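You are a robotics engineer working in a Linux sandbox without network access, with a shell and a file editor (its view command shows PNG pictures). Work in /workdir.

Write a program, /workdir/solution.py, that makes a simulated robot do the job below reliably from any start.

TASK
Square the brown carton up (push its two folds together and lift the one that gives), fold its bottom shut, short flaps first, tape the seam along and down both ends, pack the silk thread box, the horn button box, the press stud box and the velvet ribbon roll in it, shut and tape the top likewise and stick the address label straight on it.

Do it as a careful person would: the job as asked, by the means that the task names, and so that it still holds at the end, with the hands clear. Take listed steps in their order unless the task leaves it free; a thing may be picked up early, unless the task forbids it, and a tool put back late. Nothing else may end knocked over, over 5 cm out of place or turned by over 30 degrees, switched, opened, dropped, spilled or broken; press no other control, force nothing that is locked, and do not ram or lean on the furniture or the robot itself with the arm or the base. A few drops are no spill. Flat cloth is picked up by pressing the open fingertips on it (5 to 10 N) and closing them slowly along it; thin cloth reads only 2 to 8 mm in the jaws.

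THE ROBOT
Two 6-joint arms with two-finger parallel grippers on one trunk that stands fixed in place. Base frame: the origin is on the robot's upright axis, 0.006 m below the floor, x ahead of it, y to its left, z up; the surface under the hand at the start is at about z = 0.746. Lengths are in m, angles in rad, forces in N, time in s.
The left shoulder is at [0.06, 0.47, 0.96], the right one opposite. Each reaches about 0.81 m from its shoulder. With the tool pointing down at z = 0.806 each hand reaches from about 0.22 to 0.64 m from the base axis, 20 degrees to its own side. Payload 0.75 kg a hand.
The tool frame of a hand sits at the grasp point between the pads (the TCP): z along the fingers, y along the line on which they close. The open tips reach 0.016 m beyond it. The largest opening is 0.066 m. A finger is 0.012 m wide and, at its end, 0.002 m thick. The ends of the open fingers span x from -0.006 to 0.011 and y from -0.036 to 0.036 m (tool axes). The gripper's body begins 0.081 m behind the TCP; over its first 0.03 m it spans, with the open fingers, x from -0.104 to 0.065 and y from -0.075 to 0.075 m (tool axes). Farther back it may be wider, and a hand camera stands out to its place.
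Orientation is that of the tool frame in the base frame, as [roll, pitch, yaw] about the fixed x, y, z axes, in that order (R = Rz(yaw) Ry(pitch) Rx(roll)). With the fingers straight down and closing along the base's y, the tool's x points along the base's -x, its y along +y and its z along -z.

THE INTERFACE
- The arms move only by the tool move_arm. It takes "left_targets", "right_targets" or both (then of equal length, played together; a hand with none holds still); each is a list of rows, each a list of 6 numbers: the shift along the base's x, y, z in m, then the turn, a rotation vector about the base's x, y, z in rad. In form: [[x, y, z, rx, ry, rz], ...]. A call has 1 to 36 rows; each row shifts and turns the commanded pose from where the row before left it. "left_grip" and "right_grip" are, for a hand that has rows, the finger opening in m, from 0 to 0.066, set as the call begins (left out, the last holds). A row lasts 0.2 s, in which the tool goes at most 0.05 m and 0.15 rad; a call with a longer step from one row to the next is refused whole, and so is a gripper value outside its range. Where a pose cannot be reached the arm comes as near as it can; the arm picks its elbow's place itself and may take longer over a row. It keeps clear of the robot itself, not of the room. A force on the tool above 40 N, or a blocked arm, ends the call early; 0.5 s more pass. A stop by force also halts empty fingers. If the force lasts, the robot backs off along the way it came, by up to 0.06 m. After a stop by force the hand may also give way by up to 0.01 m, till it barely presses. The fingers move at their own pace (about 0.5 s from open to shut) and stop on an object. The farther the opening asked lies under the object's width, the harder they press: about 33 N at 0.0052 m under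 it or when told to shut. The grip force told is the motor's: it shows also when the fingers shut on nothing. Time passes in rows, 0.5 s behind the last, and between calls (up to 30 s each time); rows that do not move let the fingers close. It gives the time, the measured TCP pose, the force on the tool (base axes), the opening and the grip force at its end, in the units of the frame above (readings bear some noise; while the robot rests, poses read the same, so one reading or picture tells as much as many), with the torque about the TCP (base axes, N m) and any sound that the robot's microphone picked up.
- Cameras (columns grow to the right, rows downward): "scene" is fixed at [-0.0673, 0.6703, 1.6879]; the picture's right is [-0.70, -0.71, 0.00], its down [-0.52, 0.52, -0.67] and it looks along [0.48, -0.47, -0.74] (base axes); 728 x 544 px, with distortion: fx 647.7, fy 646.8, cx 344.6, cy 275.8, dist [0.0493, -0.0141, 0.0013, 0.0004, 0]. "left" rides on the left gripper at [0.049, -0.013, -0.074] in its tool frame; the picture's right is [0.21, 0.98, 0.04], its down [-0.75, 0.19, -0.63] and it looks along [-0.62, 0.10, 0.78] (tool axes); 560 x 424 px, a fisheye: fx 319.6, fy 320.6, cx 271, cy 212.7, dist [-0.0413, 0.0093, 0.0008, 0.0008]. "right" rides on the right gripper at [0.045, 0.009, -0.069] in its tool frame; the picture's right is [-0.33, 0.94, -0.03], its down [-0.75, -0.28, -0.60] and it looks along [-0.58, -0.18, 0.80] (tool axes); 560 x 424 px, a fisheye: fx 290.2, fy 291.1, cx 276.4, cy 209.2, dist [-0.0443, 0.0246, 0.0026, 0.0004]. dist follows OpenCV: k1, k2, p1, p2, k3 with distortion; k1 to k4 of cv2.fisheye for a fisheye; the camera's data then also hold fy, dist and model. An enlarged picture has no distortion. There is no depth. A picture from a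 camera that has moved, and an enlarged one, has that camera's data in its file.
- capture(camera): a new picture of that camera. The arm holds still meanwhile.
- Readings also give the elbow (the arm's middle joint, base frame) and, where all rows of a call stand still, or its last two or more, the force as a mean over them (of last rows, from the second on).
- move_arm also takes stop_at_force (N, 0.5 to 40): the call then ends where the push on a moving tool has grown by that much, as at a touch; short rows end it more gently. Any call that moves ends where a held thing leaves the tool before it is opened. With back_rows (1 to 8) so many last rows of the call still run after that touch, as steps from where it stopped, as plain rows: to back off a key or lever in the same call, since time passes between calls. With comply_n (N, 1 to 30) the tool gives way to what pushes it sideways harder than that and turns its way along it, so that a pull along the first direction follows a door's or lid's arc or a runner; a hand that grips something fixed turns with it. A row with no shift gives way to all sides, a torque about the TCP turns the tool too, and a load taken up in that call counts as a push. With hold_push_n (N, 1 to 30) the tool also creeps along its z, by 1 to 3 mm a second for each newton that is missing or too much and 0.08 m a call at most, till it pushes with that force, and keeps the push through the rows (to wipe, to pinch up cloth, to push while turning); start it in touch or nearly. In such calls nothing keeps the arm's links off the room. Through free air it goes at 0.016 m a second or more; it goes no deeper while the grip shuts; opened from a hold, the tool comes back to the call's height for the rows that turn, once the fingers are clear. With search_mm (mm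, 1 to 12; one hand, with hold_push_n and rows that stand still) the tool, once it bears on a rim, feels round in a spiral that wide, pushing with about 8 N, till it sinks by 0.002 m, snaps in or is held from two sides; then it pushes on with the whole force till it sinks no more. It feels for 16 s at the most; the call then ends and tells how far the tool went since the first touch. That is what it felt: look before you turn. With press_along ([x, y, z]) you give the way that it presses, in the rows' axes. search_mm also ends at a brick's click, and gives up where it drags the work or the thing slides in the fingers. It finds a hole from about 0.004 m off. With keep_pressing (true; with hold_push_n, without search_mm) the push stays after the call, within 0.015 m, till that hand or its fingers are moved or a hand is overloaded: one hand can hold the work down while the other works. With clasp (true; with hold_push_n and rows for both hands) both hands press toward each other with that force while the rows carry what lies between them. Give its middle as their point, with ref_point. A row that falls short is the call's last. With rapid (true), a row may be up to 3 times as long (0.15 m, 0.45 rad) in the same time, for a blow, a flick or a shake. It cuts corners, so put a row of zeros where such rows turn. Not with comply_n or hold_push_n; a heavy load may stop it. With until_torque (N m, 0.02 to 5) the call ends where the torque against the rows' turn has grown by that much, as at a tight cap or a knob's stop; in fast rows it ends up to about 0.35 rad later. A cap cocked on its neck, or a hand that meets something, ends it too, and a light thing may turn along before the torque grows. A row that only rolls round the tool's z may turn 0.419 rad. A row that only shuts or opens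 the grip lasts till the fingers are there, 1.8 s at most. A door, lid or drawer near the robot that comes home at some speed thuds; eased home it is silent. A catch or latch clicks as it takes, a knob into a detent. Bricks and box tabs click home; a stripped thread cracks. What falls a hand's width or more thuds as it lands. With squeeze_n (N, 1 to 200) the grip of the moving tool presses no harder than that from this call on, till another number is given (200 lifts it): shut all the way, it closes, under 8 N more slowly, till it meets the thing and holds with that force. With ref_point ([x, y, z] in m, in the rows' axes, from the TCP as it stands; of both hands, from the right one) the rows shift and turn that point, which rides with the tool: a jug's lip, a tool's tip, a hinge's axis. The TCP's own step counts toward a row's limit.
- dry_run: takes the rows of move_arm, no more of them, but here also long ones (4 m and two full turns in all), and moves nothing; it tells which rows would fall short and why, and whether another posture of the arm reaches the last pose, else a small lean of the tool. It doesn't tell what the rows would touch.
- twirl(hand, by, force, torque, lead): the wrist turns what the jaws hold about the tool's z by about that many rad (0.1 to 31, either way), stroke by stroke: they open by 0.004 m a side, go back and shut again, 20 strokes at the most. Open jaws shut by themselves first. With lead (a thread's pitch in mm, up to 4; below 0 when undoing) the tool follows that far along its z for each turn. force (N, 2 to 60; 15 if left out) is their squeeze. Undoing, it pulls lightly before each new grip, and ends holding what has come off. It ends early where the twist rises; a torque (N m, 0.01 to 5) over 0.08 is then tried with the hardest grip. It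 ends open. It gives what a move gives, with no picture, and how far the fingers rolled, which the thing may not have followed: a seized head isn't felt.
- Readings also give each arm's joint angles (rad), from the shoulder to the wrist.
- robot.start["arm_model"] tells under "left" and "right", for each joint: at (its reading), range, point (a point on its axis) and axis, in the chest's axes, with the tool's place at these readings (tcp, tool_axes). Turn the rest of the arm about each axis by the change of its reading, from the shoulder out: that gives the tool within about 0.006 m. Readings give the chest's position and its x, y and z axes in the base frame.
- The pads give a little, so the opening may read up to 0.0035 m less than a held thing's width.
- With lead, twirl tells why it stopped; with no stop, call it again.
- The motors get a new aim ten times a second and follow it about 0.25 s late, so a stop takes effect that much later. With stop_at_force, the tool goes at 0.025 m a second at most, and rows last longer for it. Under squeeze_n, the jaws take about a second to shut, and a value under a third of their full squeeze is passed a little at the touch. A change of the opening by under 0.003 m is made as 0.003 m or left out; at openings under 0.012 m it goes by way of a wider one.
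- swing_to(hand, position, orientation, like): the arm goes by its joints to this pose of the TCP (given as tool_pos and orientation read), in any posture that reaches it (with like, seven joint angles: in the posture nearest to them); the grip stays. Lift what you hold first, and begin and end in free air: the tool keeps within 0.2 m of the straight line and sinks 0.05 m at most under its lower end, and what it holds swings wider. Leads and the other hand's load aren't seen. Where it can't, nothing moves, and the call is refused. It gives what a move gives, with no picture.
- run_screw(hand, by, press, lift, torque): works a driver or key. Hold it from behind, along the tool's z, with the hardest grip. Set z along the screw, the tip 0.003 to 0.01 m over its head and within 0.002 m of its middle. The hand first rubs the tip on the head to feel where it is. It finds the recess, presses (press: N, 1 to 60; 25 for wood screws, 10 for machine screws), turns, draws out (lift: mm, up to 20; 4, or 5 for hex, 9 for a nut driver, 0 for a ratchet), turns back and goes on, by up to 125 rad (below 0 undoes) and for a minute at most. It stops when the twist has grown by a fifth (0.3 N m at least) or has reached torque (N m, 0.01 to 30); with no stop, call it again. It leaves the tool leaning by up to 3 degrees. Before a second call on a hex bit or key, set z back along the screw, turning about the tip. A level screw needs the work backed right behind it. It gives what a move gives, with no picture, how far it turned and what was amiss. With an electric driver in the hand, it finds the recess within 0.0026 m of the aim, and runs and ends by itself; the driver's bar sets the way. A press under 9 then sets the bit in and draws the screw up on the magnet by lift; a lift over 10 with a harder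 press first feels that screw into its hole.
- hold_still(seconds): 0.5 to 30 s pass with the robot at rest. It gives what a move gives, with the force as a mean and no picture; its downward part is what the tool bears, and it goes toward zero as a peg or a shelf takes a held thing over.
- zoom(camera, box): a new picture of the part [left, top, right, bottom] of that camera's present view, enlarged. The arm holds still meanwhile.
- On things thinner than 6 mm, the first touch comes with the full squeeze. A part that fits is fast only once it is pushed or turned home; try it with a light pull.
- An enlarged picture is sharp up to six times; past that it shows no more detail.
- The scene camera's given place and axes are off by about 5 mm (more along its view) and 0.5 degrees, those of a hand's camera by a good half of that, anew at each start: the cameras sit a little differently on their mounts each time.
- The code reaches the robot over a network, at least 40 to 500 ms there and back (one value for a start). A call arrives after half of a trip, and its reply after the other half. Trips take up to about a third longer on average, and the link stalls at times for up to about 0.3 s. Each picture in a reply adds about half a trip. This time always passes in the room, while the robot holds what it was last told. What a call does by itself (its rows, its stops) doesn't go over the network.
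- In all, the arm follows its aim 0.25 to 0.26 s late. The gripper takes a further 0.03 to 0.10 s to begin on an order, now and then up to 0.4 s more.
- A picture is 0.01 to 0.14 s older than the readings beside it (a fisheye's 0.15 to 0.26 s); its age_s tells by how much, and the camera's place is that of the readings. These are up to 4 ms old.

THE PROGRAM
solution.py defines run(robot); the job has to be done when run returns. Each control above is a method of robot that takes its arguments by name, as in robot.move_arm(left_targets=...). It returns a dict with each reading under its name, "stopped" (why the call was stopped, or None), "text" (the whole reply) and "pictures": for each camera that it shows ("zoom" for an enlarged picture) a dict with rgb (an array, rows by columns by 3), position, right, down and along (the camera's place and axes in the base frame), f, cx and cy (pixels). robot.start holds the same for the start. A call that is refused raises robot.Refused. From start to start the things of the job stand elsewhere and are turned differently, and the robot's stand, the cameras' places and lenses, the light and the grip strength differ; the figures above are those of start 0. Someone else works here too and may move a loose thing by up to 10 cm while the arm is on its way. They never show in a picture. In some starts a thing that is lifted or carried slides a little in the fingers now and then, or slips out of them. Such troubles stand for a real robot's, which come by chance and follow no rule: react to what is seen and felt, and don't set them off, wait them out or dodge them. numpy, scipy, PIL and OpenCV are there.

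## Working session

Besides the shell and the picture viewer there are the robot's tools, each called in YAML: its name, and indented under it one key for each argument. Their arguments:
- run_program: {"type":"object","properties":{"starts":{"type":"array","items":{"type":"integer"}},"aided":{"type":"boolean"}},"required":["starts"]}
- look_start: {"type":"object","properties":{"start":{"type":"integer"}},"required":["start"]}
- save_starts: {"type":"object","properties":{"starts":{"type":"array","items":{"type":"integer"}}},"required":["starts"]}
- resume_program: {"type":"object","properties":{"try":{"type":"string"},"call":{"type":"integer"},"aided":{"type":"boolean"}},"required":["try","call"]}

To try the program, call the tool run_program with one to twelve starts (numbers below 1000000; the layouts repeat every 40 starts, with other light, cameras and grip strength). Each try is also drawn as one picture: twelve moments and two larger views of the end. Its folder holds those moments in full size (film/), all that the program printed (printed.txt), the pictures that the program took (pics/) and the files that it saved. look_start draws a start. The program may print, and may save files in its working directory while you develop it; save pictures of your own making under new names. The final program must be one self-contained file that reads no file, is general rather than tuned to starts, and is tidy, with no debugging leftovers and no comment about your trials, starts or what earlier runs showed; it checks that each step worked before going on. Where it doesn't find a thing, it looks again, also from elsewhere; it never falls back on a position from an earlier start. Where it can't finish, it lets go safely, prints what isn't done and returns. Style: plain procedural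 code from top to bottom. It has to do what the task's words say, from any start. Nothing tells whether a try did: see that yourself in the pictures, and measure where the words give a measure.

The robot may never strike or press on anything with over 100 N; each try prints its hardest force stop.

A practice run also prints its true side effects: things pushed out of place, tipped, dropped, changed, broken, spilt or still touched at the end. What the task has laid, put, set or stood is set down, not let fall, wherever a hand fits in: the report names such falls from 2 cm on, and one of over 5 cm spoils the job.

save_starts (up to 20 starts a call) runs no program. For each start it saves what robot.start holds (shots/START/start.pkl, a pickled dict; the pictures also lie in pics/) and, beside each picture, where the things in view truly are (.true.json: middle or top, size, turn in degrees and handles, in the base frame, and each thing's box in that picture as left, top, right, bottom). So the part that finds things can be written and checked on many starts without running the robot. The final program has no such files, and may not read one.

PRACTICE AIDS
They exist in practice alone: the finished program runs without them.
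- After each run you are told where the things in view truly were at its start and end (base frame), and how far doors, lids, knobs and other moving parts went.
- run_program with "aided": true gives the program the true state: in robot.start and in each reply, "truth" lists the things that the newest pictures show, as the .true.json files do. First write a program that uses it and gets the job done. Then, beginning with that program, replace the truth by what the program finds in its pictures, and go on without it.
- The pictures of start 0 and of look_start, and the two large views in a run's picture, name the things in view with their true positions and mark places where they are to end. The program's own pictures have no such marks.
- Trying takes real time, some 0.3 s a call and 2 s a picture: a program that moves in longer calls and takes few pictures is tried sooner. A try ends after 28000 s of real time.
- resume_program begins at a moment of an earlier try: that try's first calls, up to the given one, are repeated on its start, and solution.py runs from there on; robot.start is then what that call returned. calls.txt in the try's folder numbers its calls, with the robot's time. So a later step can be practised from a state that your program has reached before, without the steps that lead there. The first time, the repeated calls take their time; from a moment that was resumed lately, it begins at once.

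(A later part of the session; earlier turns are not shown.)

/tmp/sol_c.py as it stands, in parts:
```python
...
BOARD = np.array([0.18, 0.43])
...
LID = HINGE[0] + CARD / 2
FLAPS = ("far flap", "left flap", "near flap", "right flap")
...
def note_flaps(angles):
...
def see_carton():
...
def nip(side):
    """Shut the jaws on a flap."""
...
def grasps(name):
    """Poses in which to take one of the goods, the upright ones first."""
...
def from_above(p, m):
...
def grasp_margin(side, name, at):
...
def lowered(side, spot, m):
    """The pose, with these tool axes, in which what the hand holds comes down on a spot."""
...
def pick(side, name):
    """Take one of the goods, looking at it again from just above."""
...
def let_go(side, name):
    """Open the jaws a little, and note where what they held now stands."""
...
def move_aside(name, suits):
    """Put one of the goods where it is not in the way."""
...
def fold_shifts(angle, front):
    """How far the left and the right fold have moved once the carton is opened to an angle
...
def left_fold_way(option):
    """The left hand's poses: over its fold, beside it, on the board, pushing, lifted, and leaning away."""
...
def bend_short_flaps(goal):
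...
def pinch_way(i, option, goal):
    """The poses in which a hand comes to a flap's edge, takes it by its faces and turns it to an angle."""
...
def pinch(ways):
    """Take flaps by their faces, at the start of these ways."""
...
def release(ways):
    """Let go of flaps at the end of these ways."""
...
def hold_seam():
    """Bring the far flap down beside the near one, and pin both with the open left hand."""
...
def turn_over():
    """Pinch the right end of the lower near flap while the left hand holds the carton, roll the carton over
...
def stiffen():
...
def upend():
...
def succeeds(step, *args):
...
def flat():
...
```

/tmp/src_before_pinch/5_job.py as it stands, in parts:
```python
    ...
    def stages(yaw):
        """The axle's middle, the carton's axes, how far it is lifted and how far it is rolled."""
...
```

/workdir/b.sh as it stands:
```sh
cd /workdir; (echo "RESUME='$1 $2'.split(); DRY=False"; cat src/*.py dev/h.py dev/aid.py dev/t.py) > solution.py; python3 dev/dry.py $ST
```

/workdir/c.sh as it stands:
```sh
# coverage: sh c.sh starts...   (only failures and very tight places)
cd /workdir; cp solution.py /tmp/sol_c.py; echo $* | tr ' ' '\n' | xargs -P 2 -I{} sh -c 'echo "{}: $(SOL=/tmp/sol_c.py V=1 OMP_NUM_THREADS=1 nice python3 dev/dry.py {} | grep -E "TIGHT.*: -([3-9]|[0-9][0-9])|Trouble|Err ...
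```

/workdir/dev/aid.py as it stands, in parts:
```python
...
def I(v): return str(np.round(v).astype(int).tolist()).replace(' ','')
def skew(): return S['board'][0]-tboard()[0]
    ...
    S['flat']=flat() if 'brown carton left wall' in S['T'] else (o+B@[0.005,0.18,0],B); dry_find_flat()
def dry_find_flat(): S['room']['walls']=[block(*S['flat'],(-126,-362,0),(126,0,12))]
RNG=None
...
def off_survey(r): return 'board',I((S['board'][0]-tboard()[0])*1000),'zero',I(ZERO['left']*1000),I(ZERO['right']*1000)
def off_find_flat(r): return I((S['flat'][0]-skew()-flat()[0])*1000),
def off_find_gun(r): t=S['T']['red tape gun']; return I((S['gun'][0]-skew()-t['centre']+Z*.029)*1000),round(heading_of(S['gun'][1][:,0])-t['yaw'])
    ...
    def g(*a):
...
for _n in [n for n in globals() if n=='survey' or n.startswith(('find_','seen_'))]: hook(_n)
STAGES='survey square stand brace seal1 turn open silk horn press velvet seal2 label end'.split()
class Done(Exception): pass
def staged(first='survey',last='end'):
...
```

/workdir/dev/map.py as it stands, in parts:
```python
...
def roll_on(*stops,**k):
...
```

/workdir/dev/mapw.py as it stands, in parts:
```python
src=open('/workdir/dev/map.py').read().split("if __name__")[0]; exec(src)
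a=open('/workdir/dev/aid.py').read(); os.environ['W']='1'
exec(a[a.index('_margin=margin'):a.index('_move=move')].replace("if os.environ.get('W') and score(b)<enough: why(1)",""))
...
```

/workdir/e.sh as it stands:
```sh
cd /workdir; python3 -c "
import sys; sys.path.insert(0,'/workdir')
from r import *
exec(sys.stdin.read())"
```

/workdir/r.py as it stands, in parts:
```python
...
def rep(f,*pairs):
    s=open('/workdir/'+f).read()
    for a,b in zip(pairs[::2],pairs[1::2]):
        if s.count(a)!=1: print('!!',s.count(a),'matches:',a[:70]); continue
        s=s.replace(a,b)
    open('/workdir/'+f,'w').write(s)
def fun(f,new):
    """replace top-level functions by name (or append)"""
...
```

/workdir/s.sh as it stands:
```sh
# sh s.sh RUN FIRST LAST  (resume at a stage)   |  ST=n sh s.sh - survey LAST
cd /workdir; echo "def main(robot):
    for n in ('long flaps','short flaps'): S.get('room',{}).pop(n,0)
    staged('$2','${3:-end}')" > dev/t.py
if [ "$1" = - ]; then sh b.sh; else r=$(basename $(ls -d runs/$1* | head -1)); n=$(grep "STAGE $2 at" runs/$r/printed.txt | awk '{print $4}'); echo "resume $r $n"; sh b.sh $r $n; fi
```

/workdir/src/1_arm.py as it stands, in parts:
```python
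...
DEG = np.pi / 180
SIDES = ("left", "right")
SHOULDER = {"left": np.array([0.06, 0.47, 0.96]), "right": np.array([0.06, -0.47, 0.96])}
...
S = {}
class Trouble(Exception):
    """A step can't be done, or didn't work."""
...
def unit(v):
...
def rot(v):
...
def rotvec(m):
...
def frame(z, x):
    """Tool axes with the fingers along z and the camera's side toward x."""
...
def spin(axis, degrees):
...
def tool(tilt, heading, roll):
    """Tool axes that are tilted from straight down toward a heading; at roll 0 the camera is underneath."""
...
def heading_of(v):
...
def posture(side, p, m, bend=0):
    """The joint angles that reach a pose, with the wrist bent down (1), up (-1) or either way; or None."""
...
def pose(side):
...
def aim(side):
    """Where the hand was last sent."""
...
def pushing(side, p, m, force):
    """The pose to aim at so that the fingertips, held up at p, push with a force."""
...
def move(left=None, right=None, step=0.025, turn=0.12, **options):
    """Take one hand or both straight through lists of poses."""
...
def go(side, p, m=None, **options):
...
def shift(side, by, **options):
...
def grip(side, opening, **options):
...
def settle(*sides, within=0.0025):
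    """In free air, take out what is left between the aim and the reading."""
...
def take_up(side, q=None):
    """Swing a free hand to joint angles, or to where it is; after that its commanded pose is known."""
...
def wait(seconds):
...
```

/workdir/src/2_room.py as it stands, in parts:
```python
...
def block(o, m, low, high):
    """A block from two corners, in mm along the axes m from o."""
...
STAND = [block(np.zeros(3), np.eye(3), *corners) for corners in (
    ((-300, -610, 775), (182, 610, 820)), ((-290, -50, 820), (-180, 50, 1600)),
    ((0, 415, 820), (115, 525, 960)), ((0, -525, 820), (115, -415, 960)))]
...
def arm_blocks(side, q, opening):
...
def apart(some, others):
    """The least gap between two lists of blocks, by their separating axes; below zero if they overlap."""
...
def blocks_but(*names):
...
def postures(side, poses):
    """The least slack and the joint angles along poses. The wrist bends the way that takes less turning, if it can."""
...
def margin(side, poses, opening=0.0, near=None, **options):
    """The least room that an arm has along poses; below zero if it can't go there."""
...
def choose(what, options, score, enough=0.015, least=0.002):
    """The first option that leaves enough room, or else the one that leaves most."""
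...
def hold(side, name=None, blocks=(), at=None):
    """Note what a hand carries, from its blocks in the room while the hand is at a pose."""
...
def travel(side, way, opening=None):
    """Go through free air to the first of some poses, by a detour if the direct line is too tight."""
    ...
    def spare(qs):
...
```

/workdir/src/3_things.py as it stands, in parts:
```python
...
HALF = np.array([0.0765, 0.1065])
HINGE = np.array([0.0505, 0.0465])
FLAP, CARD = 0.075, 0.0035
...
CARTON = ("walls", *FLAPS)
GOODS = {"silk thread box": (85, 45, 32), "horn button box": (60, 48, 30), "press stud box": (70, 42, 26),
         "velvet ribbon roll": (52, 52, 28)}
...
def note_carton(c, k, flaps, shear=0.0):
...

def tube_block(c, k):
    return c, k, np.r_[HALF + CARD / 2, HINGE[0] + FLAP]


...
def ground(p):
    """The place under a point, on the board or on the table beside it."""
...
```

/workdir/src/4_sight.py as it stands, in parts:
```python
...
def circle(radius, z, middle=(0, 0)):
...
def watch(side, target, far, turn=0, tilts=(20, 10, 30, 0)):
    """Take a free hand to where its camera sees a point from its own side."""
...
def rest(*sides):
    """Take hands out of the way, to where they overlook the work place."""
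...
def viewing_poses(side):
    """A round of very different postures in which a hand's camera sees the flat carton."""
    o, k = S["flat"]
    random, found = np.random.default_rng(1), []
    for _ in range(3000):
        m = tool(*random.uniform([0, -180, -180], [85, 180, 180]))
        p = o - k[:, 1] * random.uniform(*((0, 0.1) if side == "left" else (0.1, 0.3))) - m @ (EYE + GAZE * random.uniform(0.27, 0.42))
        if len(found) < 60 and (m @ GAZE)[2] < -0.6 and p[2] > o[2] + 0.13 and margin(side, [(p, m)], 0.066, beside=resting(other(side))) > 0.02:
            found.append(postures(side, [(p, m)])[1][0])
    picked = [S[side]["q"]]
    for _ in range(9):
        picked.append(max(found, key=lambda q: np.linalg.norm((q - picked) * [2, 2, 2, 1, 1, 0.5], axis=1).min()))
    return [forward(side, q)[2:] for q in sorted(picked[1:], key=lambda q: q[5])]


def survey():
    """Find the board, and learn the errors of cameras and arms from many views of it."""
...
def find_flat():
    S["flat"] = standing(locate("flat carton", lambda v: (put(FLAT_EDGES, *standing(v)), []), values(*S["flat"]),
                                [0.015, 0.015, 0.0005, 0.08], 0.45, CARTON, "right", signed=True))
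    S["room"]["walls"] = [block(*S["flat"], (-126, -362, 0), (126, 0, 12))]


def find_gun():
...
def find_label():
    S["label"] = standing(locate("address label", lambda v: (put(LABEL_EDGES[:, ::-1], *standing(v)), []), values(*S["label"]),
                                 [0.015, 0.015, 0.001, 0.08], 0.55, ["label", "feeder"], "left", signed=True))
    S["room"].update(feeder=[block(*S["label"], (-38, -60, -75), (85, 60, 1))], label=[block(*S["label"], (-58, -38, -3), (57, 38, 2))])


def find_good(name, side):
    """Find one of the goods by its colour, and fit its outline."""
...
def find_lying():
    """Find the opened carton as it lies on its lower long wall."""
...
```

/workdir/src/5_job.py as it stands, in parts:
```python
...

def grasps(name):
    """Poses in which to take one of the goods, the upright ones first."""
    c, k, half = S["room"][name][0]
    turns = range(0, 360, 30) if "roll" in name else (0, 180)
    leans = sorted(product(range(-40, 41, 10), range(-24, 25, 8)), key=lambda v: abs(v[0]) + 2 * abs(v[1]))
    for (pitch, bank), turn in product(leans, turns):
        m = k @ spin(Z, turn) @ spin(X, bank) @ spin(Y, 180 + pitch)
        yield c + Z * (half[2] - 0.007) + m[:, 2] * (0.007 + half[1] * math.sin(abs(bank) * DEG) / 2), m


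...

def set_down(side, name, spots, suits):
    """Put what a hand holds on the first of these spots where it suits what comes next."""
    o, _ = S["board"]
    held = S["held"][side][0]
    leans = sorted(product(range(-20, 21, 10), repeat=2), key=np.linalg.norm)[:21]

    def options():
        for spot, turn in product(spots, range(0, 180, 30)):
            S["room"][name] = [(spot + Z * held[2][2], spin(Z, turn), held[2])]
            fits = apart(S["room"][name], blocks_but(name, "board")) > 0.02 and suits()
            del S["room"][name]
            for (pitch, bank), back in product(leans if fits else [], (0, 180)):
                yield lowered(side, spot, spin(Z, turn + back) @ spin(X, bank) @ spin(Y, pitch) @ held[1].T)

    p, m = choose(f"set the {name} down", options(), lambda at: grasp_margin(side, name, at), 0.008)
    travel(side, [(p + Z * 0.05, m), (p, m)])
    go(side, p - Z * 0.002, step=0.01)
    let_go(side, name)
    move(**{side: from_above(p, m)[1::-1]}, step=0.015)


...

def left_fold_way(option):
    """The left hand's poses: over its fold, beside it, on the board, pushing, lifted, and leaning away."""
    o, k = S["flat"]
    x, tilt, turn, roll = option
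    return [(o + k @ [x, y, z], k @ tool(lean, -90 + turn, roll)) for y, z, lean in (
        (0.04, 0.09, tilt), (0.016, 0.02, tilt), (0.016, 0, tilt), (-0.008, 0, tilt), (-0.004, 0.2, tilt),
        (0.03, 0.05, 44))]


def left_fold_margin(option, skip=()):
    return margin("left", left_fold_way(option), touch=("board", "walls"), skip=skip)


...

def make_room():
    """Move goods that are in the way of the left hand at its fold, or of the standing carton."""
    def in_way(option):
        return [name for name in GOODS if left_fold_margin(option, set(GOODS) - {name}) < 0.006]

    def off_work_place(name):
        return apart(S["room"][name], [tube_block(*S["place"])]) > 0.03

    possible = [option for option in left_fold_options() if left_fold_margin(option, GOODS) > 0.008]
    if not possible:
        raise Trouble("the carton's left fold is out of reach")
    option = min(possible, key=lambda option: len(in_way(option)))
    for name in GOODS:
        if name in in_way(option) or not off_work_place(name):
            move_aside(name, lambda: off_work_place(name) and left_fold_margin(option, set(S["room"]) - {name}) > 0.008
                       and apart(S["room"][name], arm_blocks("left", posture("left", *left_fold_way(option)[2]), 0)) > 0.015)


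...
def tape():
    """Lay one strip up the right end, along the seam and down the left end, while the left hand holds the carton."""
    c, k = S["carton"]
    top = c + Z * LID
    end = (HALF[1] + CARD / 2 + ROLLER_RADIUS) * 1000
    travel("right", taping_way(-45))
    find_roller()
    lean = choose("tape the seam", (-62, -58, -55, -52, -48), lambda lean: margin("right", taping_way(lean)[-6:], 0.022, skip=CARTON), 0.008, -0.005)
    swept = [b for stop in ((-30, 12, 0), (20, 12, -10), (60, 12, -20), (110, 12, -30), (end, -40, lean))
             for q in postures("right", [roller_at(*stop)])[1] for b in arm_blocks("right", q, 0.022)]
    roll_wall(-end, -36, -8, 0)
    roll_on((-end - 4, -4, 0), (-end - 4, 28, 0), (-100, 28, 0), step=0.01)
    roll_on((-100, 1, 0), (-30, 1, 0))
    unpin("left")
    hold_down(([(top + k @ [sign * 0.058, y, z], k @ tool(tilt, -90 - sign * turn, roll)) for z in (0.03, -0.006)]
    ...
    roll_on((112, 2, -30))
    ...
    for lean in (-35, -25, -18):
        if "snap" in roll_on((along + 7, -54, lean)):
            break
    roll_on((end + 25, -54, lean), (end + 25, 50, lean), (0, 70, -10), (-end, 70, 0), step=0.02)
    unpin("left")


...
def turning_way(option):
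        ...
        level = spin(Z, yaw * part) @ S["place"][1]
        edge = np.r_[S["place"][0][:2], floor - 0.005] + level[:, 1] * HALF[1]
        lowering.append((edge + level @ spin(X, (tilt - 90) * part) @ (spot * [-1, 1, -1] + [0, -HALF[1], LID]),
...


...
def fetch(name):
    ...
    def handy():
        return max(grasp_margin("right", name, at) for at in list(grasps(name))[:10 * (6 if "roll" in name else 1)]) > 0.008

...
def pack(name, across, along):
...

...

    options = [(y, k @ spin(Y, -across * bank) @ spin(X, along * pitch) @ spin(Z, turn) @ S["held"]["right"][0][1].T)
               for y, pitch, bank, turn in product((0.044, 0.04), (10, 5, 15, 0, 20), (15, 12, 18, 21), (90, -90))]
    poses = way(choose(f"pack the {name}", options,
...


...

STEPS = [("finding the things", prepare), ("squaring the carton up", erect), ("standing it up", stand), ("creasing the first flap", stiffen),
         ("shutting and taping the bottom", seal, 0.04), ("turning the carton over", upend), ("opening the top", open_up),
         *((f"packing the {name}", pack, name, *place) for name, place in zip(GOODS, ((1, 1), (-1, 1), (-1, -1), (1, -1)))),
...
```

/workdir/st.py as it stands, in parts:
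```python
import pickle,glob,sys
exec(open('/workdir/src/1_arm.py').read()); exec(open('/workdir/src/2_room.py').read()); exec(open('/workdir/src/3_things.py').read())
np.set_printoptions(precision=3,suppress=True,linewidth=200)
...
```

```bash
cd /workdir; cat >> r.py <<'EOF'
A,R,T,V='src/1_arm.py','src/2_room.py','src/3_things.py','src/4_sight.py'
def before(f,name,new):
    """insert new functions before a function"""
    rep(f,'\n\ndef '+name+'(','\n\n'+new.strip('\n')+'\n\n\ndef '+name+'(')
def drop(f,*names):
    import re
    s=open('/workdir/'+f).read()
    for name in names: s=re.sub(r'^def '+name+r'\(.*?(\n\n\n|\Z)','',s,1,re.S|re.M)
    open('/workdir/'+f,'w').write(s.rstrip('\n')+'\n')
EOF
sh e.sh <<'EOF'
rep('dev/aid.py',"STAGES='survey square","STAGES='survey things square")
rep(J,'def grasps(name):','def grasps(name, most=90):',
'''    leans = sorted(product(range(-40, 41, 10), range(-24, 25, 8)), key=lambda v: abs(v[0]) + 2 * abs(v[1]))
    for (pitch, bank), turn in product(leans, turns):
        m =''','''    leans = sorted((abs(pitch) + 2 * abs(bank), pitch, bank) for pitch, bank in product(range(-40, 41, 10), range(-24, 25, 8)))
    for (_, pitch, bank), turn in product([lean for lean in leans if lean[0] <= most], turns):
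        m =''',
'list(grasps(name))[:10 * (6 if "roll" in name else 1)]) > 0.008','grasps(name, most))',
'return max(grasp_margin("right", name, at) for at in','return any(grasp_margin("right", name, at) > 0.008 for at in',
'(10, 5, 15, 0, 20), (15, 12, 18, 21)','(10, 5, 15, 0, 20, -8, -16), (15, 12, 18, 21)')
fun(J,'''
def board_spots(cost, step=0.02):
    """Places all over the board and on the table by its left end, the cheapest first."""
    o, b = S["board"]
    return sorted((ground(o + b @ [x, y, 0]) for x, y in product(np.arange(-0.145, 0.15, step), [*np.arange(-0.385, 0.4, step), 0.485])), key=cost)


def fetch(name):
    """Get one of the goods into the right hand; the left one brings it over if it lies too far."""
    def handy(most):
        return any(grasp_margin("right", name, at) > 0.008 for at in grasps(name, most))

    if name not in S["room"]:
        find_good(name, "left")
    if not handy(26):
        pick("left", name)
        spots = board_spots(lambda p: max(np.linalg.norm(p - SHOULDER["left"]) - 0.03, np.linalg.norm(p - SHOULDER["right"])))[:250]
        set_down("left", name, spots, lambda: handy(20), lambda: handy(40))
        rest("left")
    pick("right", name)


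def left_fold_options():
    return [(x, tilt, turn, roll) for tilt, turn, x, roll in product((23, 30, 38), (0, 15, -15, 30), (-0.025, 0, -0.04, 0.025), (180, 0))]


def make_room():
    """Slide the flat carton to where both hands can work on it, and move goods that are in the way."""
    def in_way(option):
        return [name for name in GOODS if left_fold_margin(goal, option, set(GOODS) - {name}) < 0.006]

    def off_way(name):
        return apart(S["room"][name], [tube_block(*S["place"])]) > 0.035 and apart(S["room"][name], [flat_block(*at) for at in way]) > 0.012

    goal = flat_place()
    way = flat_way(goal) if goal is not S["flat"] else []
    option = min((option for option in left_fold_options() if left_fold_margin(goal, option, GOODS) > 0.008), key=lambda option: len(in_way(option)))
    hand = arm_blocks("left", posture("left", *left_fold_way(goal, option)[2]), 0)
    for name in GOODS:
        if name in in_way(option) or not off_way(name):
            move_aside(name, lambda: off_way(name) and apart(S["room"][name], hand) > 0.02
                       and left_fold_margin(goal, option, set(S["room"]) - {name}) > 0.008)
    if way:
        slide(flat_block(*S["flat"])[0] + Z * 0.006, way)
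        rest("right")
        find_flat()
    return not way


def square_up():
    """Push the two folds together, lift the right one and crease the walls beyond square."""
    o, k = flat = S["flat"]
    y = k[:, 1]
    option = choose("reach the left fold", left_fold_options(), lambda option: left_fold_margin(flat, option), 0.01)
    ways = {"left": left_fold_way(flat, option),
            "right": choose("reach the right fold", right_fold_ways(flat, option[0]), right_fold_margin, 0.01)}
    (left, left_axes), (right, right_axes), away = ways["left"][2], ways["right"][1], ways["left"][-1]
    for side in SIDES:
        travel(side, ways[side], 0.0)
    find_flat()
    if np.linalg.norm(S["flat"][0] - o) > 0.008 or np.linalg.norm(aim("right")[0] - right) > 0.1:
        raise Trouble("the flat carton has been moved")
    move([(left + Z * 0.02, left_axes)], [(right + Z * 0.02, right_axes)])
    move([(left - Z * 0.008, left_axes)], [(right - Z * 0.008, right_axes)], step=0.006)
    left[2], right[2] = pose("left")[0][2] - 0.003, pose("right")[0][2] + 0.002
    move([(left, left_axes)], [(right, right_axes)])
    line = unit((left - right) * [1, 1, 0])
    lean = rotvec(away[1] @ left_axes.T)

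    def level(side, p, m, force):
        return np.r_[pushing(side, p, m, force)[0][:2], p[2]], m

    def push(*stages, step=0.006):
        """Go through stages of opening angle, angle of the lower wall, force, shift to the left and lean of the left hand."""
        fine = [stage for a, b in zip(stages, stages[1:]) for stage in np.linspace(a, b, 7)[1:]]
        move([level("left", left + y * (by - 0.012) + k @ fold_shifts(a, front)[0], rot(lean * part) @ left_axes, -line * min(force, 7))
              for a, front, force, by, part in fine],
             [level("right", right + y * (by + 0.012) + k @ fold_shifts(a, front)[1], right_axes, line * force)
              for a, front, force, by, _ in fine], step=step)

    push((2, 0, 0, 0, 0), (2, 0, 18, 0, 0), step=0.004)
    push((2, 0, 19, 0, 0), (12, 0, 14, 0, 0), (30, 0, 8, 0, 0), (66, 14, 4, 0, 0))
    push((66, 14, 4, 0, 0), (100, 36, 4, 0, 0), (137, 66, 4, 0, 0), step=0.012)
    wait(10)
    push((137, 66, 4, 0, 0), (126, 54, 4, 0.036, 0), (114, 38, 3, 0.026, 0.7), (104, 14, 2, 0, 1), step=0.012)
    go("left", *away, step=0.005)
    shift("right", -y * 0.04, step=0.005)
    move([(away[0] + Z * 0.06 + y * 0.02, away[1])], [(aim("right")[0] + Z * 0.05 - y * 0.03, right_axes)])
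    S["room"]["walls"] = [tube_block(*opened(o, k))]


def work_place():
    """Where the carton is to stand: on the board, clear of gun and feeder, and handy for both arms."""
    o, b = S["board"]
    for spot in board_spots(lambda p: np.linalg.norm((p[:2] - [0.39, -0.175]) * [1.2, 1]), 0.01):
        c = spot + Z * (HINGE[0] + FLAP)
        ray = c - SHOULDER["right"]
        k = spin(Z, heading_of(ray) + np.interp(np.linalg.norm(ray[:2]), [0.4, 0.45, 0.48], [0, -7, -11]))
        if ((c - o) @ b)[0] > -0.1 and apart([tube_block(c, k)], S["room"]["gun"] + S["room"]["feeder"] + S["room"]["label"]) > 0.075:
            return c, k
    raise Trouble("there is no place for the carton")


def stand_up(c, k, shear):
    """Take the lying carton by its upper bottom flap and stand it on its top flaps at the work place.
    A short drag over the board at the end pulls it square."""
    S["room"]["walls"] = [tube_block(c, k)]
    way = choose("stand the carton up", standing_ways(c, k, shear), standing_margin)
    travel("right", way, 0.04)
    settle("right")
    go("right", *way[1], step=0.01)
    nip("right")
    hold("right", "carton")
    move(right=way[2:], step=0.012)
    settle("right")
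    hold("right")
    shift("right", -Z * 0.04, step=0.006)
    shift("right", S["place"][1][:, 1] * 0.03, step=0.005)
    grip("right", 0.03)
    shift("right", Z * 0.045)
    note_carton(*S["place"], [0] * 4)


def prepare():
    for side in SIDES:
        take_up(side)
    survey()


def erect():
    find_flat()
    if not any(make_room() for _ in range(4)):
        raise Trouble("the flat carton doesn't come within reach")
    square_up()
    rest("left", "right")
    if abs(find_lying()[2]) > 35:
        raise Trouble("the carton has sprung back")
''')
before(J,'erect','''
def take_stock():
    o, b = S["board"]
    S["gun"], S["label"] = (o + b @ [0, -0.32, 0], b @ spin(Z, 10)), (o + b @ [0.08, 0.3, 0.075], b)
    watch("left", o + b @ [0, 0.3, 0], 0.33, tilts=(0, 10, 20))
    watch("right", S["gun"][0], 0.33, tilts=(0, 10, 20))
    find_gun()
    find_label()
    for name in GOODS:
        find_good(name, "left")
    S["place"] = work_place()
''')
before(J,'make_room','''
def right_fold_ways(flat, x):
    """Ways for the right hand: over its fold, on the board, and lifting."""
    o, k = flat
    p = o + k @ [x, -0.378, 0]
    places = [p + Z * 0.09, p] + [p + k @ (Y * 0.016 + fold_shifts(*a)[1]) for a in ((60, 10), (137, 66))]
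    for tilt, turn, roll in product((25, 20, 30), (0, -15, 15, -30), (180, 0)):
        yield [(place.copy(), k @ tool(tilt, 90 + turn, roll)) for place in places]


def right_fold_margin(way):
    return margin("right", way, touch=("board",), skip=("walls", *GOODS))


def opened(o, k):
    """The middle and axes of the flat carton once it is squared up."""
    return o + k @ [0, -HALF[1], HALF[0] + CARD / 2], k @ spin(Y, -90)


def standing_ways(c, k, shear):
    """Ways for the right hand to the lying carton's upper bottom flap, and with it to over the work place."""
    goal, goal_axes = S["place"]
    turn = rotvec(goal_axes @ k.T)
    p = c + k @ [HALF[0] * math.cos(shear * DEG), 0, HINGE[0] + FLAP - 0.02]
    for pitch, yaw, sign in product((9, 18), (0, 15, 30, -15), (1, -1)):
        z = k @ spin(X, yaw) @ spin(Y, pitch) @ -Z
        m = frame(z, sign * np.cross(z, Z))
        way = [(p - z * 0.045, m), (p, m)]
        for part in np.linspace(0, 1, 10):
            turned = rot(turn * part)
            middle = c + (goal - goal_axes[:, 1] * 0.03 - c) * part
            middle[2] = S["board"][0][2] + np.abs(turned @ k)[2] @ tube_block(c, k)[2] + 0.03
            way.append((middle + turned @ (p - c), turned @ frame(z * [1, 1, 0], m[:, 0])))
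        yield way


def standing_margin(way):
    return margin("right", way, 0.04, skip=("walls",))


def flat_place():
    """Where the flat carton lies, if it can be squared up there; else the nearest place where it can with some to spare."""
    def suits(*flat):
        return (apart([block(*flat, (-126, -362, 0), (126, 0, 150))], STAND + S["room"]["feeder"] + S["room"]["gun"]) > 0.015
                and any(left_fold_margin(flat, option, GOODS) > 0.008 for option in left_fold_options())
                and all(any(right_fold_margin(way) > 0.008 for way in right_fold_ways(flat, x)) for x in (-0.04, 0.025))
                and any(standing_margin(way) > 0.006 for way in standing_ways(*opened(*flat), 0)))

    o, b = S["board"]
    if suits(*S["flat"]):
        return S["flat"]
    places = [(o + b @ [x, y, 0], b @ spin(Z, turn)) for x, y, turn in
              product(np.arange(-0.12, 0.05, 0.015), np.arange(0.12, 0.35, 0.015), (0, 8, -8, 16))]
    for p, k in sorted(places, key=lambda at: np.linalg.norm(at[0] - S["flat"][0]) + 0.1 * np.linalg.norm(at[1] - S["flat"][1])):
        if all(suits(p + k @ by * 0.012, k) for by in (X - Y, Y, -X, 0 * X)):
            return p, k
    raise Trouble("there is no place to square the carton up")


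def flat_way(goal):
    """Places of the flat carton on its way to a goal. It passes the feeder on the near side."""
    (o, k), x = S["flat"], S["board"][1][:, 0]
    return [(o, k), (o + x * min((goal[0] - o) @ x, 0), goal[1]), goal]
''')
before(J,'nip','''
def dragging(p, m, places):
    """The poses of a hand that goes along with the carton from the first of its places through the others."""
    o, k = places[0]
    return [(c + axes @ k.T @ (p - o), axes @ k.T @ m) for c, axes in places]


def slide(spot, places):
    """Press the right hand's open fingertips on a spot of the carton, and drag it through places."""
    def ways():
        for tilt, roll in product((10, 25, 40, -5), (0, 180)):
            way = dragging(spot - Z * 0.009, tool(tilt, heading_of(spot - SHOULDER["right"]), roll), places)
            yield [(way[0][0] + Z * 0.04, way[0][1]), *way, (way[-1][0] + Z * 0.04, way[-1][1])]

    way = choose("slide the carton", ways(), lambda way: margin("right", way, 0.066, touch=("board",), skip=CARTON))
    travel("right", way, 0.066)
    settle("right")
    move(right=way[1:], step=0.008, turn=0.04)
''')
rep(J,'''def left_fold_way(option):''','def left_fold_way(flat, option):',
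'''    o, k = S["flat"]
    x, tilt, turn, roll = option''','''    o, k = flat
    x, tilt, turn, roll = option''',
'''(-0.004, 0.2, tilt),
        (0.03, 0.05, 44))]''','''(-0.004, 0.2, tilt),
        (0.04, 0.13, 38), (0.03, 0.05, 44))]''',
'''def left_fold_margin(option, skip=()):
    return margin("left", left_fold_way(option), touch=("board", "walls"), skip=skip)''',
'''def left_fold_margin(flat, option, skip=()):
    return margin("left", left_fold_way(flat, option), touch=("board", "walls"), skip=skip)''',
'def set_down(side, name, spots, suits):','def set_down(side, name, spots, *tests):',
'on the first of these spots where it suits what comes next.','on the first of these spots where it passes a test, the earlier ones if it can.',
'for spot, turn in product(spots, range(0, 180, 30)):','for suits, spot, turn in product(tests, spots, range(0, 180, 30)):',
'[("finding the things", prepare), ("squaring the carton up", erect), ("standing it up", stand), ("creasing the first flap", stiffen),',
'[("finding the board", prepare), ("finding the things", take_stock), ("squaring the carton up", erect),\n         ("standing it up", stand), ("creasing the first flap", stiffen),',
'seal, 0.04)','seal, 0.07)',
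'''    roll_on((-end - 4, -4, 0), (-end - 4, 28, 0), (-100, 28, 0), step=0.01)
    roll_on((-100, 1, 0), (-30, 1, 0))
''','''    roll_on((-end - 4, -4, 0), (-end - 4, 32, 0), (-94, 32, 0), step=0.01)
    roll_on((-94, 1, 0))
    roll_on((-30, 1, 0))
''',
'''roll_on((along + 7, -54, lean)):
            break
    roll_on((end + 25, -54, lean), (end + 25, 50, lean),''','''roll_on((along, -54, lean)):
            break
    roll_on((end + 25, -54, lean), step=0.01)
    roll_on((end + 25, 50, lean),''',
'''edge = np.r_[S["place"][0][:2], floor - 0.005] + level[:, 1] * HALF[1]''','''edge = np.r_[S["place"][0][:2], floor - 0.005] + level[:, 1] * (HALF[1] - 0.012)''')
rep(V,'S["room"]["walls"] = [block(*S["flat"], (-126, -362, 0), (126, 0, 12))]','S["room"]["walls"] = [flat_block(*S["flat"])]',
'0.55, ["label", "feeder"]','0.45, ["label", "feeder"]')
before(T,'tube_block','''
def flat_block(o, k):
    return block(o, k, (-126, -362, 0), (126, 0, 12))
''')
rep('dev/aid.py',"def dry_find_flat(): S['room']","_slide=slide\ndef slide(spot,places):\n    print('   SLIDE',I((places[-1][0]-places[0][0])@S['board'][1]*1000),round(heading_of(places[0][1].T@places[-1][1][:,0]))); _slide(spot,places); S['slid']=places[-1]\n    if DRY and 'carton' not in S: S['flat']=places[-1]\n_aside=move_aside\ndef move_aside(n,f): print('   ASIDE',n[:5]); _aside(n,f)\ndef dry_find_flat(): S['room']",
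"def off_find_flat(r): return I((S['flat'][0]-skew()-flat()[0])*1000),","def off_find_flat(r): g=S.pop('slid',0); return I((S['flat'][0]-skew()-flat()[0])*1000),*(['miss',I((S['flat'][0]-g[0])@g[1]*1000),round(heading_of(g[1].T@S['flat'][1][:,0]))] if g else [])")
EOF
sed -i 's/|LAYOUT"/|LAYOUT|SLIDE|ASIDE"/' c.sh; sed -i 's/s\/TIGHT |Trouble: /s\/\\[square\\] ASIDE |TIGHT |Trouble: /' c.sh; ST=7 sh s.sh - survey end; time sh c.sh $(seq 0 19)
```

```text
END 391 1093
0: silk ; velve; [square] SLIDE [-91,8,0] -3; 
1: silk ; velve; [square] SLIDE [-51,15,0] 0; 
2: velve; [square] SLIDE [-34,15,0] 0; 
3: silk ; velve; [square] SLIDE [-21,15,0] -8; [silk] set the silk thread box down; 
4: silk ; velve; [square] SLIDE [-20,30,0] 0; 
5: velve; [square] SLIDE [-20,30,0] 0; 
6: silk ; velve; [square] SLIDE [-21,-1,0] -8; 
7: [square] SLIDE [-19,30,0] 0; 
8: silk ; velve; [square] SLIDE [-22,13,0] -7; 
9: velve; [square] SLIDE [-19,30,0] 0; 
10: silk ; velve; [square] SLIDE [-19,30,0] 0; 
11: silk ; horn ; velve; [square] SLIDE [-18,30,0] 0; [silk] set the silk thread box down; 
12: silk ; velve; [square] SLIDE [-20,30,0] 0; 
13: silk ; velve; [square] SLIDE [-126,61,0] 16; 
14: silk ; velve; [square] SLIDE [-66,30,0] 0; [silk] set the silk thread box down; 
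15: velve; [square] SLIDE [-34,14,0] 0; 
16: silk ; press; velve; [square] SLIDE [-21,30,0] 0; 
17: silk ; [square] SLIDE [-65,30,0] -8; 
18: [square] SLIDE [-18,-3,0] -7; 
19: velve; [square] SLIDE [-21,31,0] 0; 
real	4m39.016s
user	8m51.140s
sys	0m0.970s
```

```bash
cd /workdir; cat > dev/t.py <<'EOF'
def main(robot):
    staged('survey','things'); flat=S['flat']
    print(round(apart([block(*flat, (-126, -362, 0), (126, 0, 150))], STAND + S["room"]["feeder"] + S["room"]["gun"])*1000),[round(1000*max(right_fold_margin(way) for way in right_fold_ways(flat, x))) for x in (-0.04,-.025,0, 0.025)],round(1000*max(standing_margin(way) for way in standing_ways(*opened(*flat), 0))),I(S['place'][0]*1000),I((S['place'][0]-S['board'][0])@S['board'][1]*1000))
EOF
sh b.sh >/dev/null; for s in 7 5 3 17 1 2 15; do V=1 python3 dev/dry.py $s | tail -2 | head -1; done
```

```text
60 [16, 16, 7, 6] 39 [395,-177,879] [-55,-5,126]
60 [16, 16, 7, 5] 28 [402,-167,870] [-95,-55,126]
60 [16, 16, 6, 6] 5 [425,-172,884] [-95,65,125]
60 [16, 16, 7, 2] 5 [420,-162,882] [-95,-35,125]
60 [16, 11, 6, 6] 29 [390,-177,870] [-25,-25,126]
60 [16, 16, 7, 6] 36 [385,-179,883] [-35,-15,126]
59 [16, 16, 7, 6] 41 [394,-177,874] [-85,-25,126]
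```

```bash
cd /workdir; sh e.sh <<'EOF'
fun(J,'''
def right_fold_ways(o, k):
    """Ways for the right hand: over its fold, on the board, and lifting."""
    for tilt, turn, x, roll in product((25, 20, 30), (0, -15, 15, -30), (-0.025, -0.04), (180, 0)):
        lifted = [Y * 0.016 + fold_shifts(*angles)[1] for angles in ((60, 10), (137, 66))]
        yield [(o + k @ (by + [x, -0.378, 0]), k @ tool(tilt, 90 + turn, roll)) for by in (Z * 0.09, Z * 0, *lifted)]
''')
rep(J,'all(any(right_fold_margin(way) > 0.008 for way in right_fold_ways(flat, x)) for x in (-0.04, 0.025))','any(right_fold_margin(way) > 0.005 for way in right_fold_ways(*flat))',
'standing_margin(way) > 0.006','standing_margin(way) > 0.003','right_fold_ways(flat, option[0])','right_fold_ways(o, k)')
EOF
cat > dev/plot.py <<'EOF'
def plot(name):
    im=np.full((560,400,3),255,np.uint8); P=lambda p:(int((p[0]-0.1)*550),int((0.45-p[1])*550))
    def poly(c,m,h,col):
        pts=[P(c+m@(h*s)) for s in product((1,-1),repeat=3)]; cv2.polylines(im,[cv2.convexHull(np.array(pts))],True,col,1)
    poly(*S['board'],np.r_[BOARD,0],(0,0,0))
    for n,bs in S['room'].items():
        if n not in('board','leaflet'):
            for b in bs: poly(*b,(200,0,0) if n in GOODS else (0,100,200))
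            if n in GOODS: cv2.putText(im,n[0],P(bs[0][0]),0,0.4,(0,0,0))
    for s in SIDES:
        for r in (0.59,0.7): cv2.circle(im,P(SHOULDER[s]),int(r*550),(0,180,0),1)
    cv2.imwrite(f'/tmp/p_{name}.png',im)
EOF
(cat dev/plot.py; echo "
import sys
def main(robot):
    staged('survey','open'); plot(sys.argv[1])") > dev/t.py; ST=3 sh b.sh; for s in 11 14 4; do python3 dev/dry.py $s; done; python3 mont.py 4 400 /tmp/p_3.png /tmp/p_11.png /tmp/p_14.png /tmp/p_4.png
```

```text
END 189 514
END 198 540
END 188 510
END 186 498
```

View /workdir/pics/m.png

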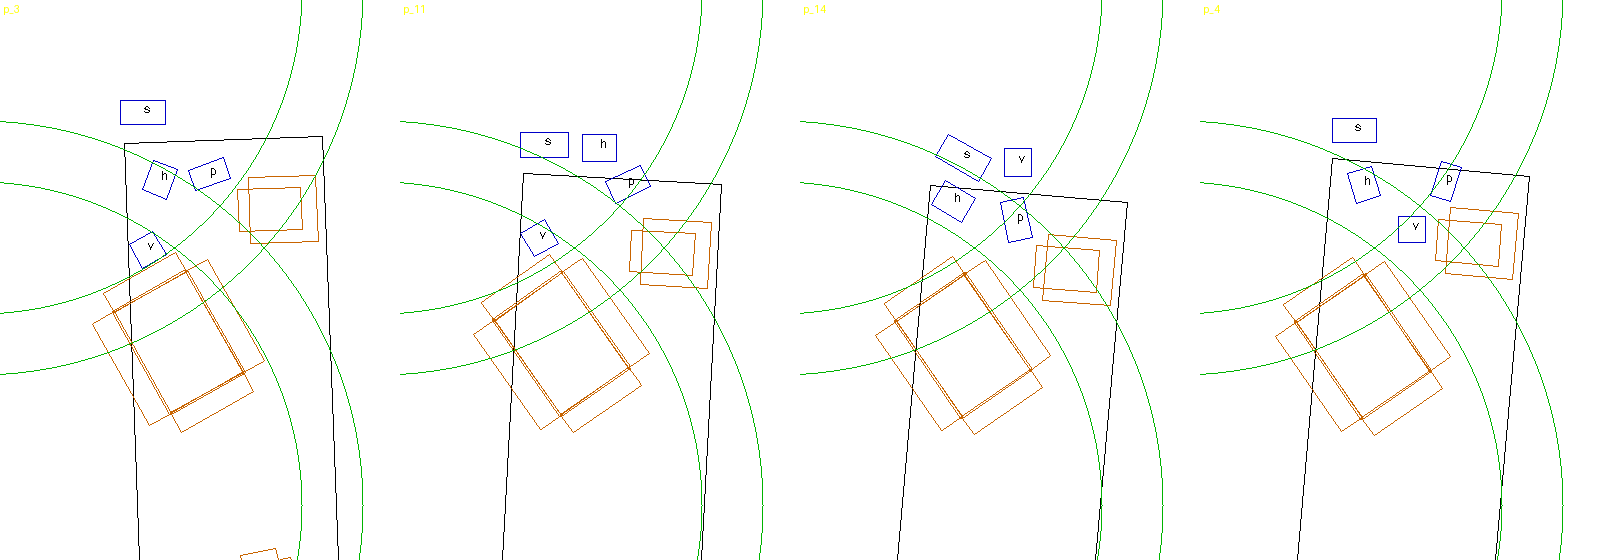

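```bash
cd /workdir; sh e.sh <<'EOF'
fun(J,'''
def set_down(side, name, spots, *tests):
    """Put what a hand holds on the first of these spots where it passes a test."""
    _, axes, half = S["held"][side][0]
    leans = sorted(product(range(-20, 21, 10), repeat=2), key=np.linalg.norm)[:21]
    options = (lowered(side, spot, k @ spin(Z, back) @ spin(X, bank) @ spin(Y, pitch) @ axes.T)
               for spot, k in free_places(name, half, spots, tests) for (pitch, bank), back in product(leans, (0, 180)))
    p, m = choose(f"set the {name} down", options, lambda at: grasp_margin(side, name, at), 0.008)
    travel(side, [(p + Z * 0.05, m), (p, m)])
    go(side, p - Z * 0.002, step=0.01)
    let_go(side, name)
    move(**{side: from_above(p, m)[1::-1]}, step=0.015)


def fetch(name):
    """Get one of the goods into the right hand; the left one brings it over if it lies too far."""
    def reach(good):
        return np.linalg.norm((S["room"][good][0][0] - SHOULDER["right"])[:2])

    if name not in S["room"]:
        find_good(name, "left")
    if not handy("right", name, 26):
        spots = board_spots(lambda p: max(np.linalg.norm(p - SHOULDER["left"]) - 0.03, np.linalg.norm(p - SHOULDER["right"])))[:250]
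        tests = [lambda most=most: handy("right", name, most) and handy("left", name, most) for most in (16, 36)]
        for good in sorted(set(GOODS) & set(S["room"]) - {name}, key=reach):
            if not any(free_places(name, S["room"][name][0][2], spots, tests)):
                move_aside(good, lambda: reach(good) > 0.73)
        pick("left", name)
        set_down("left", name, spots, *tests)
        rest("left")
    pick("right", name)


def move_aside(name, suits):
    """Put one of the goods where it is not in the way."""
    was = S["room"][name][0][0]
    side = "left" if handy("left", name) or not handy("right", name) else "right"
    pick(side, name)
    set_down(side, name, board_spots(lambda p: np.linalg.norm(p - was) + 0.8 * np.linalg.norm(p - SHOULDER[side])), suits)
''')
before(J,'set_down','''
def free_places(name, half, spots, tests):
    """The spots and axes where one of the goods would lie free and pass a test, those for the earlier tests first."""
    for suits, spot, turn in product(tests, spots, range(0, 180, 30)):
        room = S["room"]
        S["room"] = {**room, name: [(spot + Z * half[2], spin(Z, turn), half)]}
        fits = apart(S["room"][name], blocks_but(name, "board")) > 0.02 and suits()
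        S["room"] = room
        if fits:
            yield spot, spin(Z, turn)
''')
before(J,'lowered','''
def handy(side, name, most=90):
    return any(grasp_margin(side, name, at) > 0.008 for at in grasps(name, most))
''')
rep(J,'0.485])','0.49])','''the upright ones first."""''','''the upright ones first; most limits their lean."""''')
before(J,'nip','''
def centre_carton():
    """Find the standing carton, and bring it back to the work place if it has strayed."""
    for _ in range(3):
        see_carton()
        (c, k), (goal, axes) = S["carton"], S["place"]
        if np.linalg.norm((c - goal)[:2]) < 0.03 and abs(heading_of(k[:, 0] @ axes)) < 8:
            return
        places = [(c, k), (np.r_[goal[:2], c[2]], axes)]
        if is_shut():
            slide(c + Z * LID, places)
            continue
        ways = ((i, pinch_way(i, option, S["flaps"][i])) for i in (2, 3, 1, 0) for option in product((0, 0.04, -0.04), (0, 25, -25, 50, -50), (1, -1)))
        _, way = choose("bring the carton back", ((i, way[:1] + dragging(*way[1], places)) for i, way in ways),
                        lambda both: margin("right", both[1][:2], 0.036, skip=FLAPS[both[0]]) if postures("right", both[1])[0] > 0.004 else -1)
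        pinch({"right": way})
        move(right=way[2:], step=0.008, turn=0.04)
        release({"right": way})
    see_carton()
''')
before(J,'see_carton','''
def is_shut():
    """Whether the long flaps lie down. If so, all four are taken to lie flat, as the tape's edges mislead the cameras."""
    if min(S["flaps"][::2]) > 68:
        note_flaps(dict.fromkeys(range(4), 90))
    return min(S["flaps"][::2]) > 68
''')
rep(J,'''def stiffen():
    see_carton()''','''def stiffen():
    centre_carton()''','''    see_carton()
    if min(S["flaps"][::2]) > 68:
        note_flaps(dict.fromkeys(range(4), 90))
        hold_seam()''','''    centre_carton()
    if is_shut():
        hold_seam()''','''            bend_short_flaps(105)
            see_carton()''','''            bend_short_flaps(105)
            centre_carton()''',
''' or min(S["flaps"][::2]) < 68:
        raise Trouble("the flaps don't lie flat")
    note_flaps(dict.fromkeys(range(4), 90))
''',''' or not is_shut():
        raise Trouble("the flaps don't lie flat")
''','''def upend():
    see_carton()
    note_flaps(dict.fromkeys(range(4), 90))
    turn_over()''','''def upend():
    centre_carton()
    note_flaps(dict.fromkeys(range(4), 90))
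    turn_over()''','''will fit inside."""
    see_carton()''','''will fit inside."""
    centre_carton()''','''(0, 0.04))), -65)
    see_carton()''','''(0, 0.04))), -65)
    centre_carton()''','''press it on with the right."""
    see_carton()''','''press it on with the right."""
    centre_carton()''','skip=FLAPS[both[0]])','skip=[FLAPS[both[0]]])')
fun(J,'''
def attempt(step, *args):
    """Try a step a few times; after each failure the hands put down what they hold."""
    for _ in range(4):
        if succeeds(step, *args):
            return True
        if not all([any(succeeds(free_hand, side) for _ in range(4)) for side in SIDES[::-1]]):
            break
    return False
''')
EOF
ST=7 sh s.sh - survey end; time sh c.sh 0 1 3 4 11 13 14 17
```

```text
END 375 1044
0: silk ; velve; [square] SLIDE [-76,-7,0] 5; [silk] ASIDE horn ; [silk] take the silk thread box; 
1: velve; 
3: silk ; velve; [silk] ASIDE velve; 
4: silk ; velve; 
11: silk ; horn ; velve; [square] SLIDE [-18,30,0] 0; [silk] ASIDE velve; 
13: silk ; velve; [square] SLIDE [-126,61,0] 16; 
14: silk ; velve; [square] SLIDE [-66,30,0] 0; [silk] ASIDE horn ; 
17: silk ; [square] SLIDE [-20,-15,0] 0; 
real	1m59.239s
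user	3m49.678s
sys	0m0.417s
```

```bash
cd /workdir; (sh c.sh $(seq 0 19) $(seq 100 139) > /tmp/cov.txt 2>&1 &) ; sleep 2
```

```text
(no output)
```

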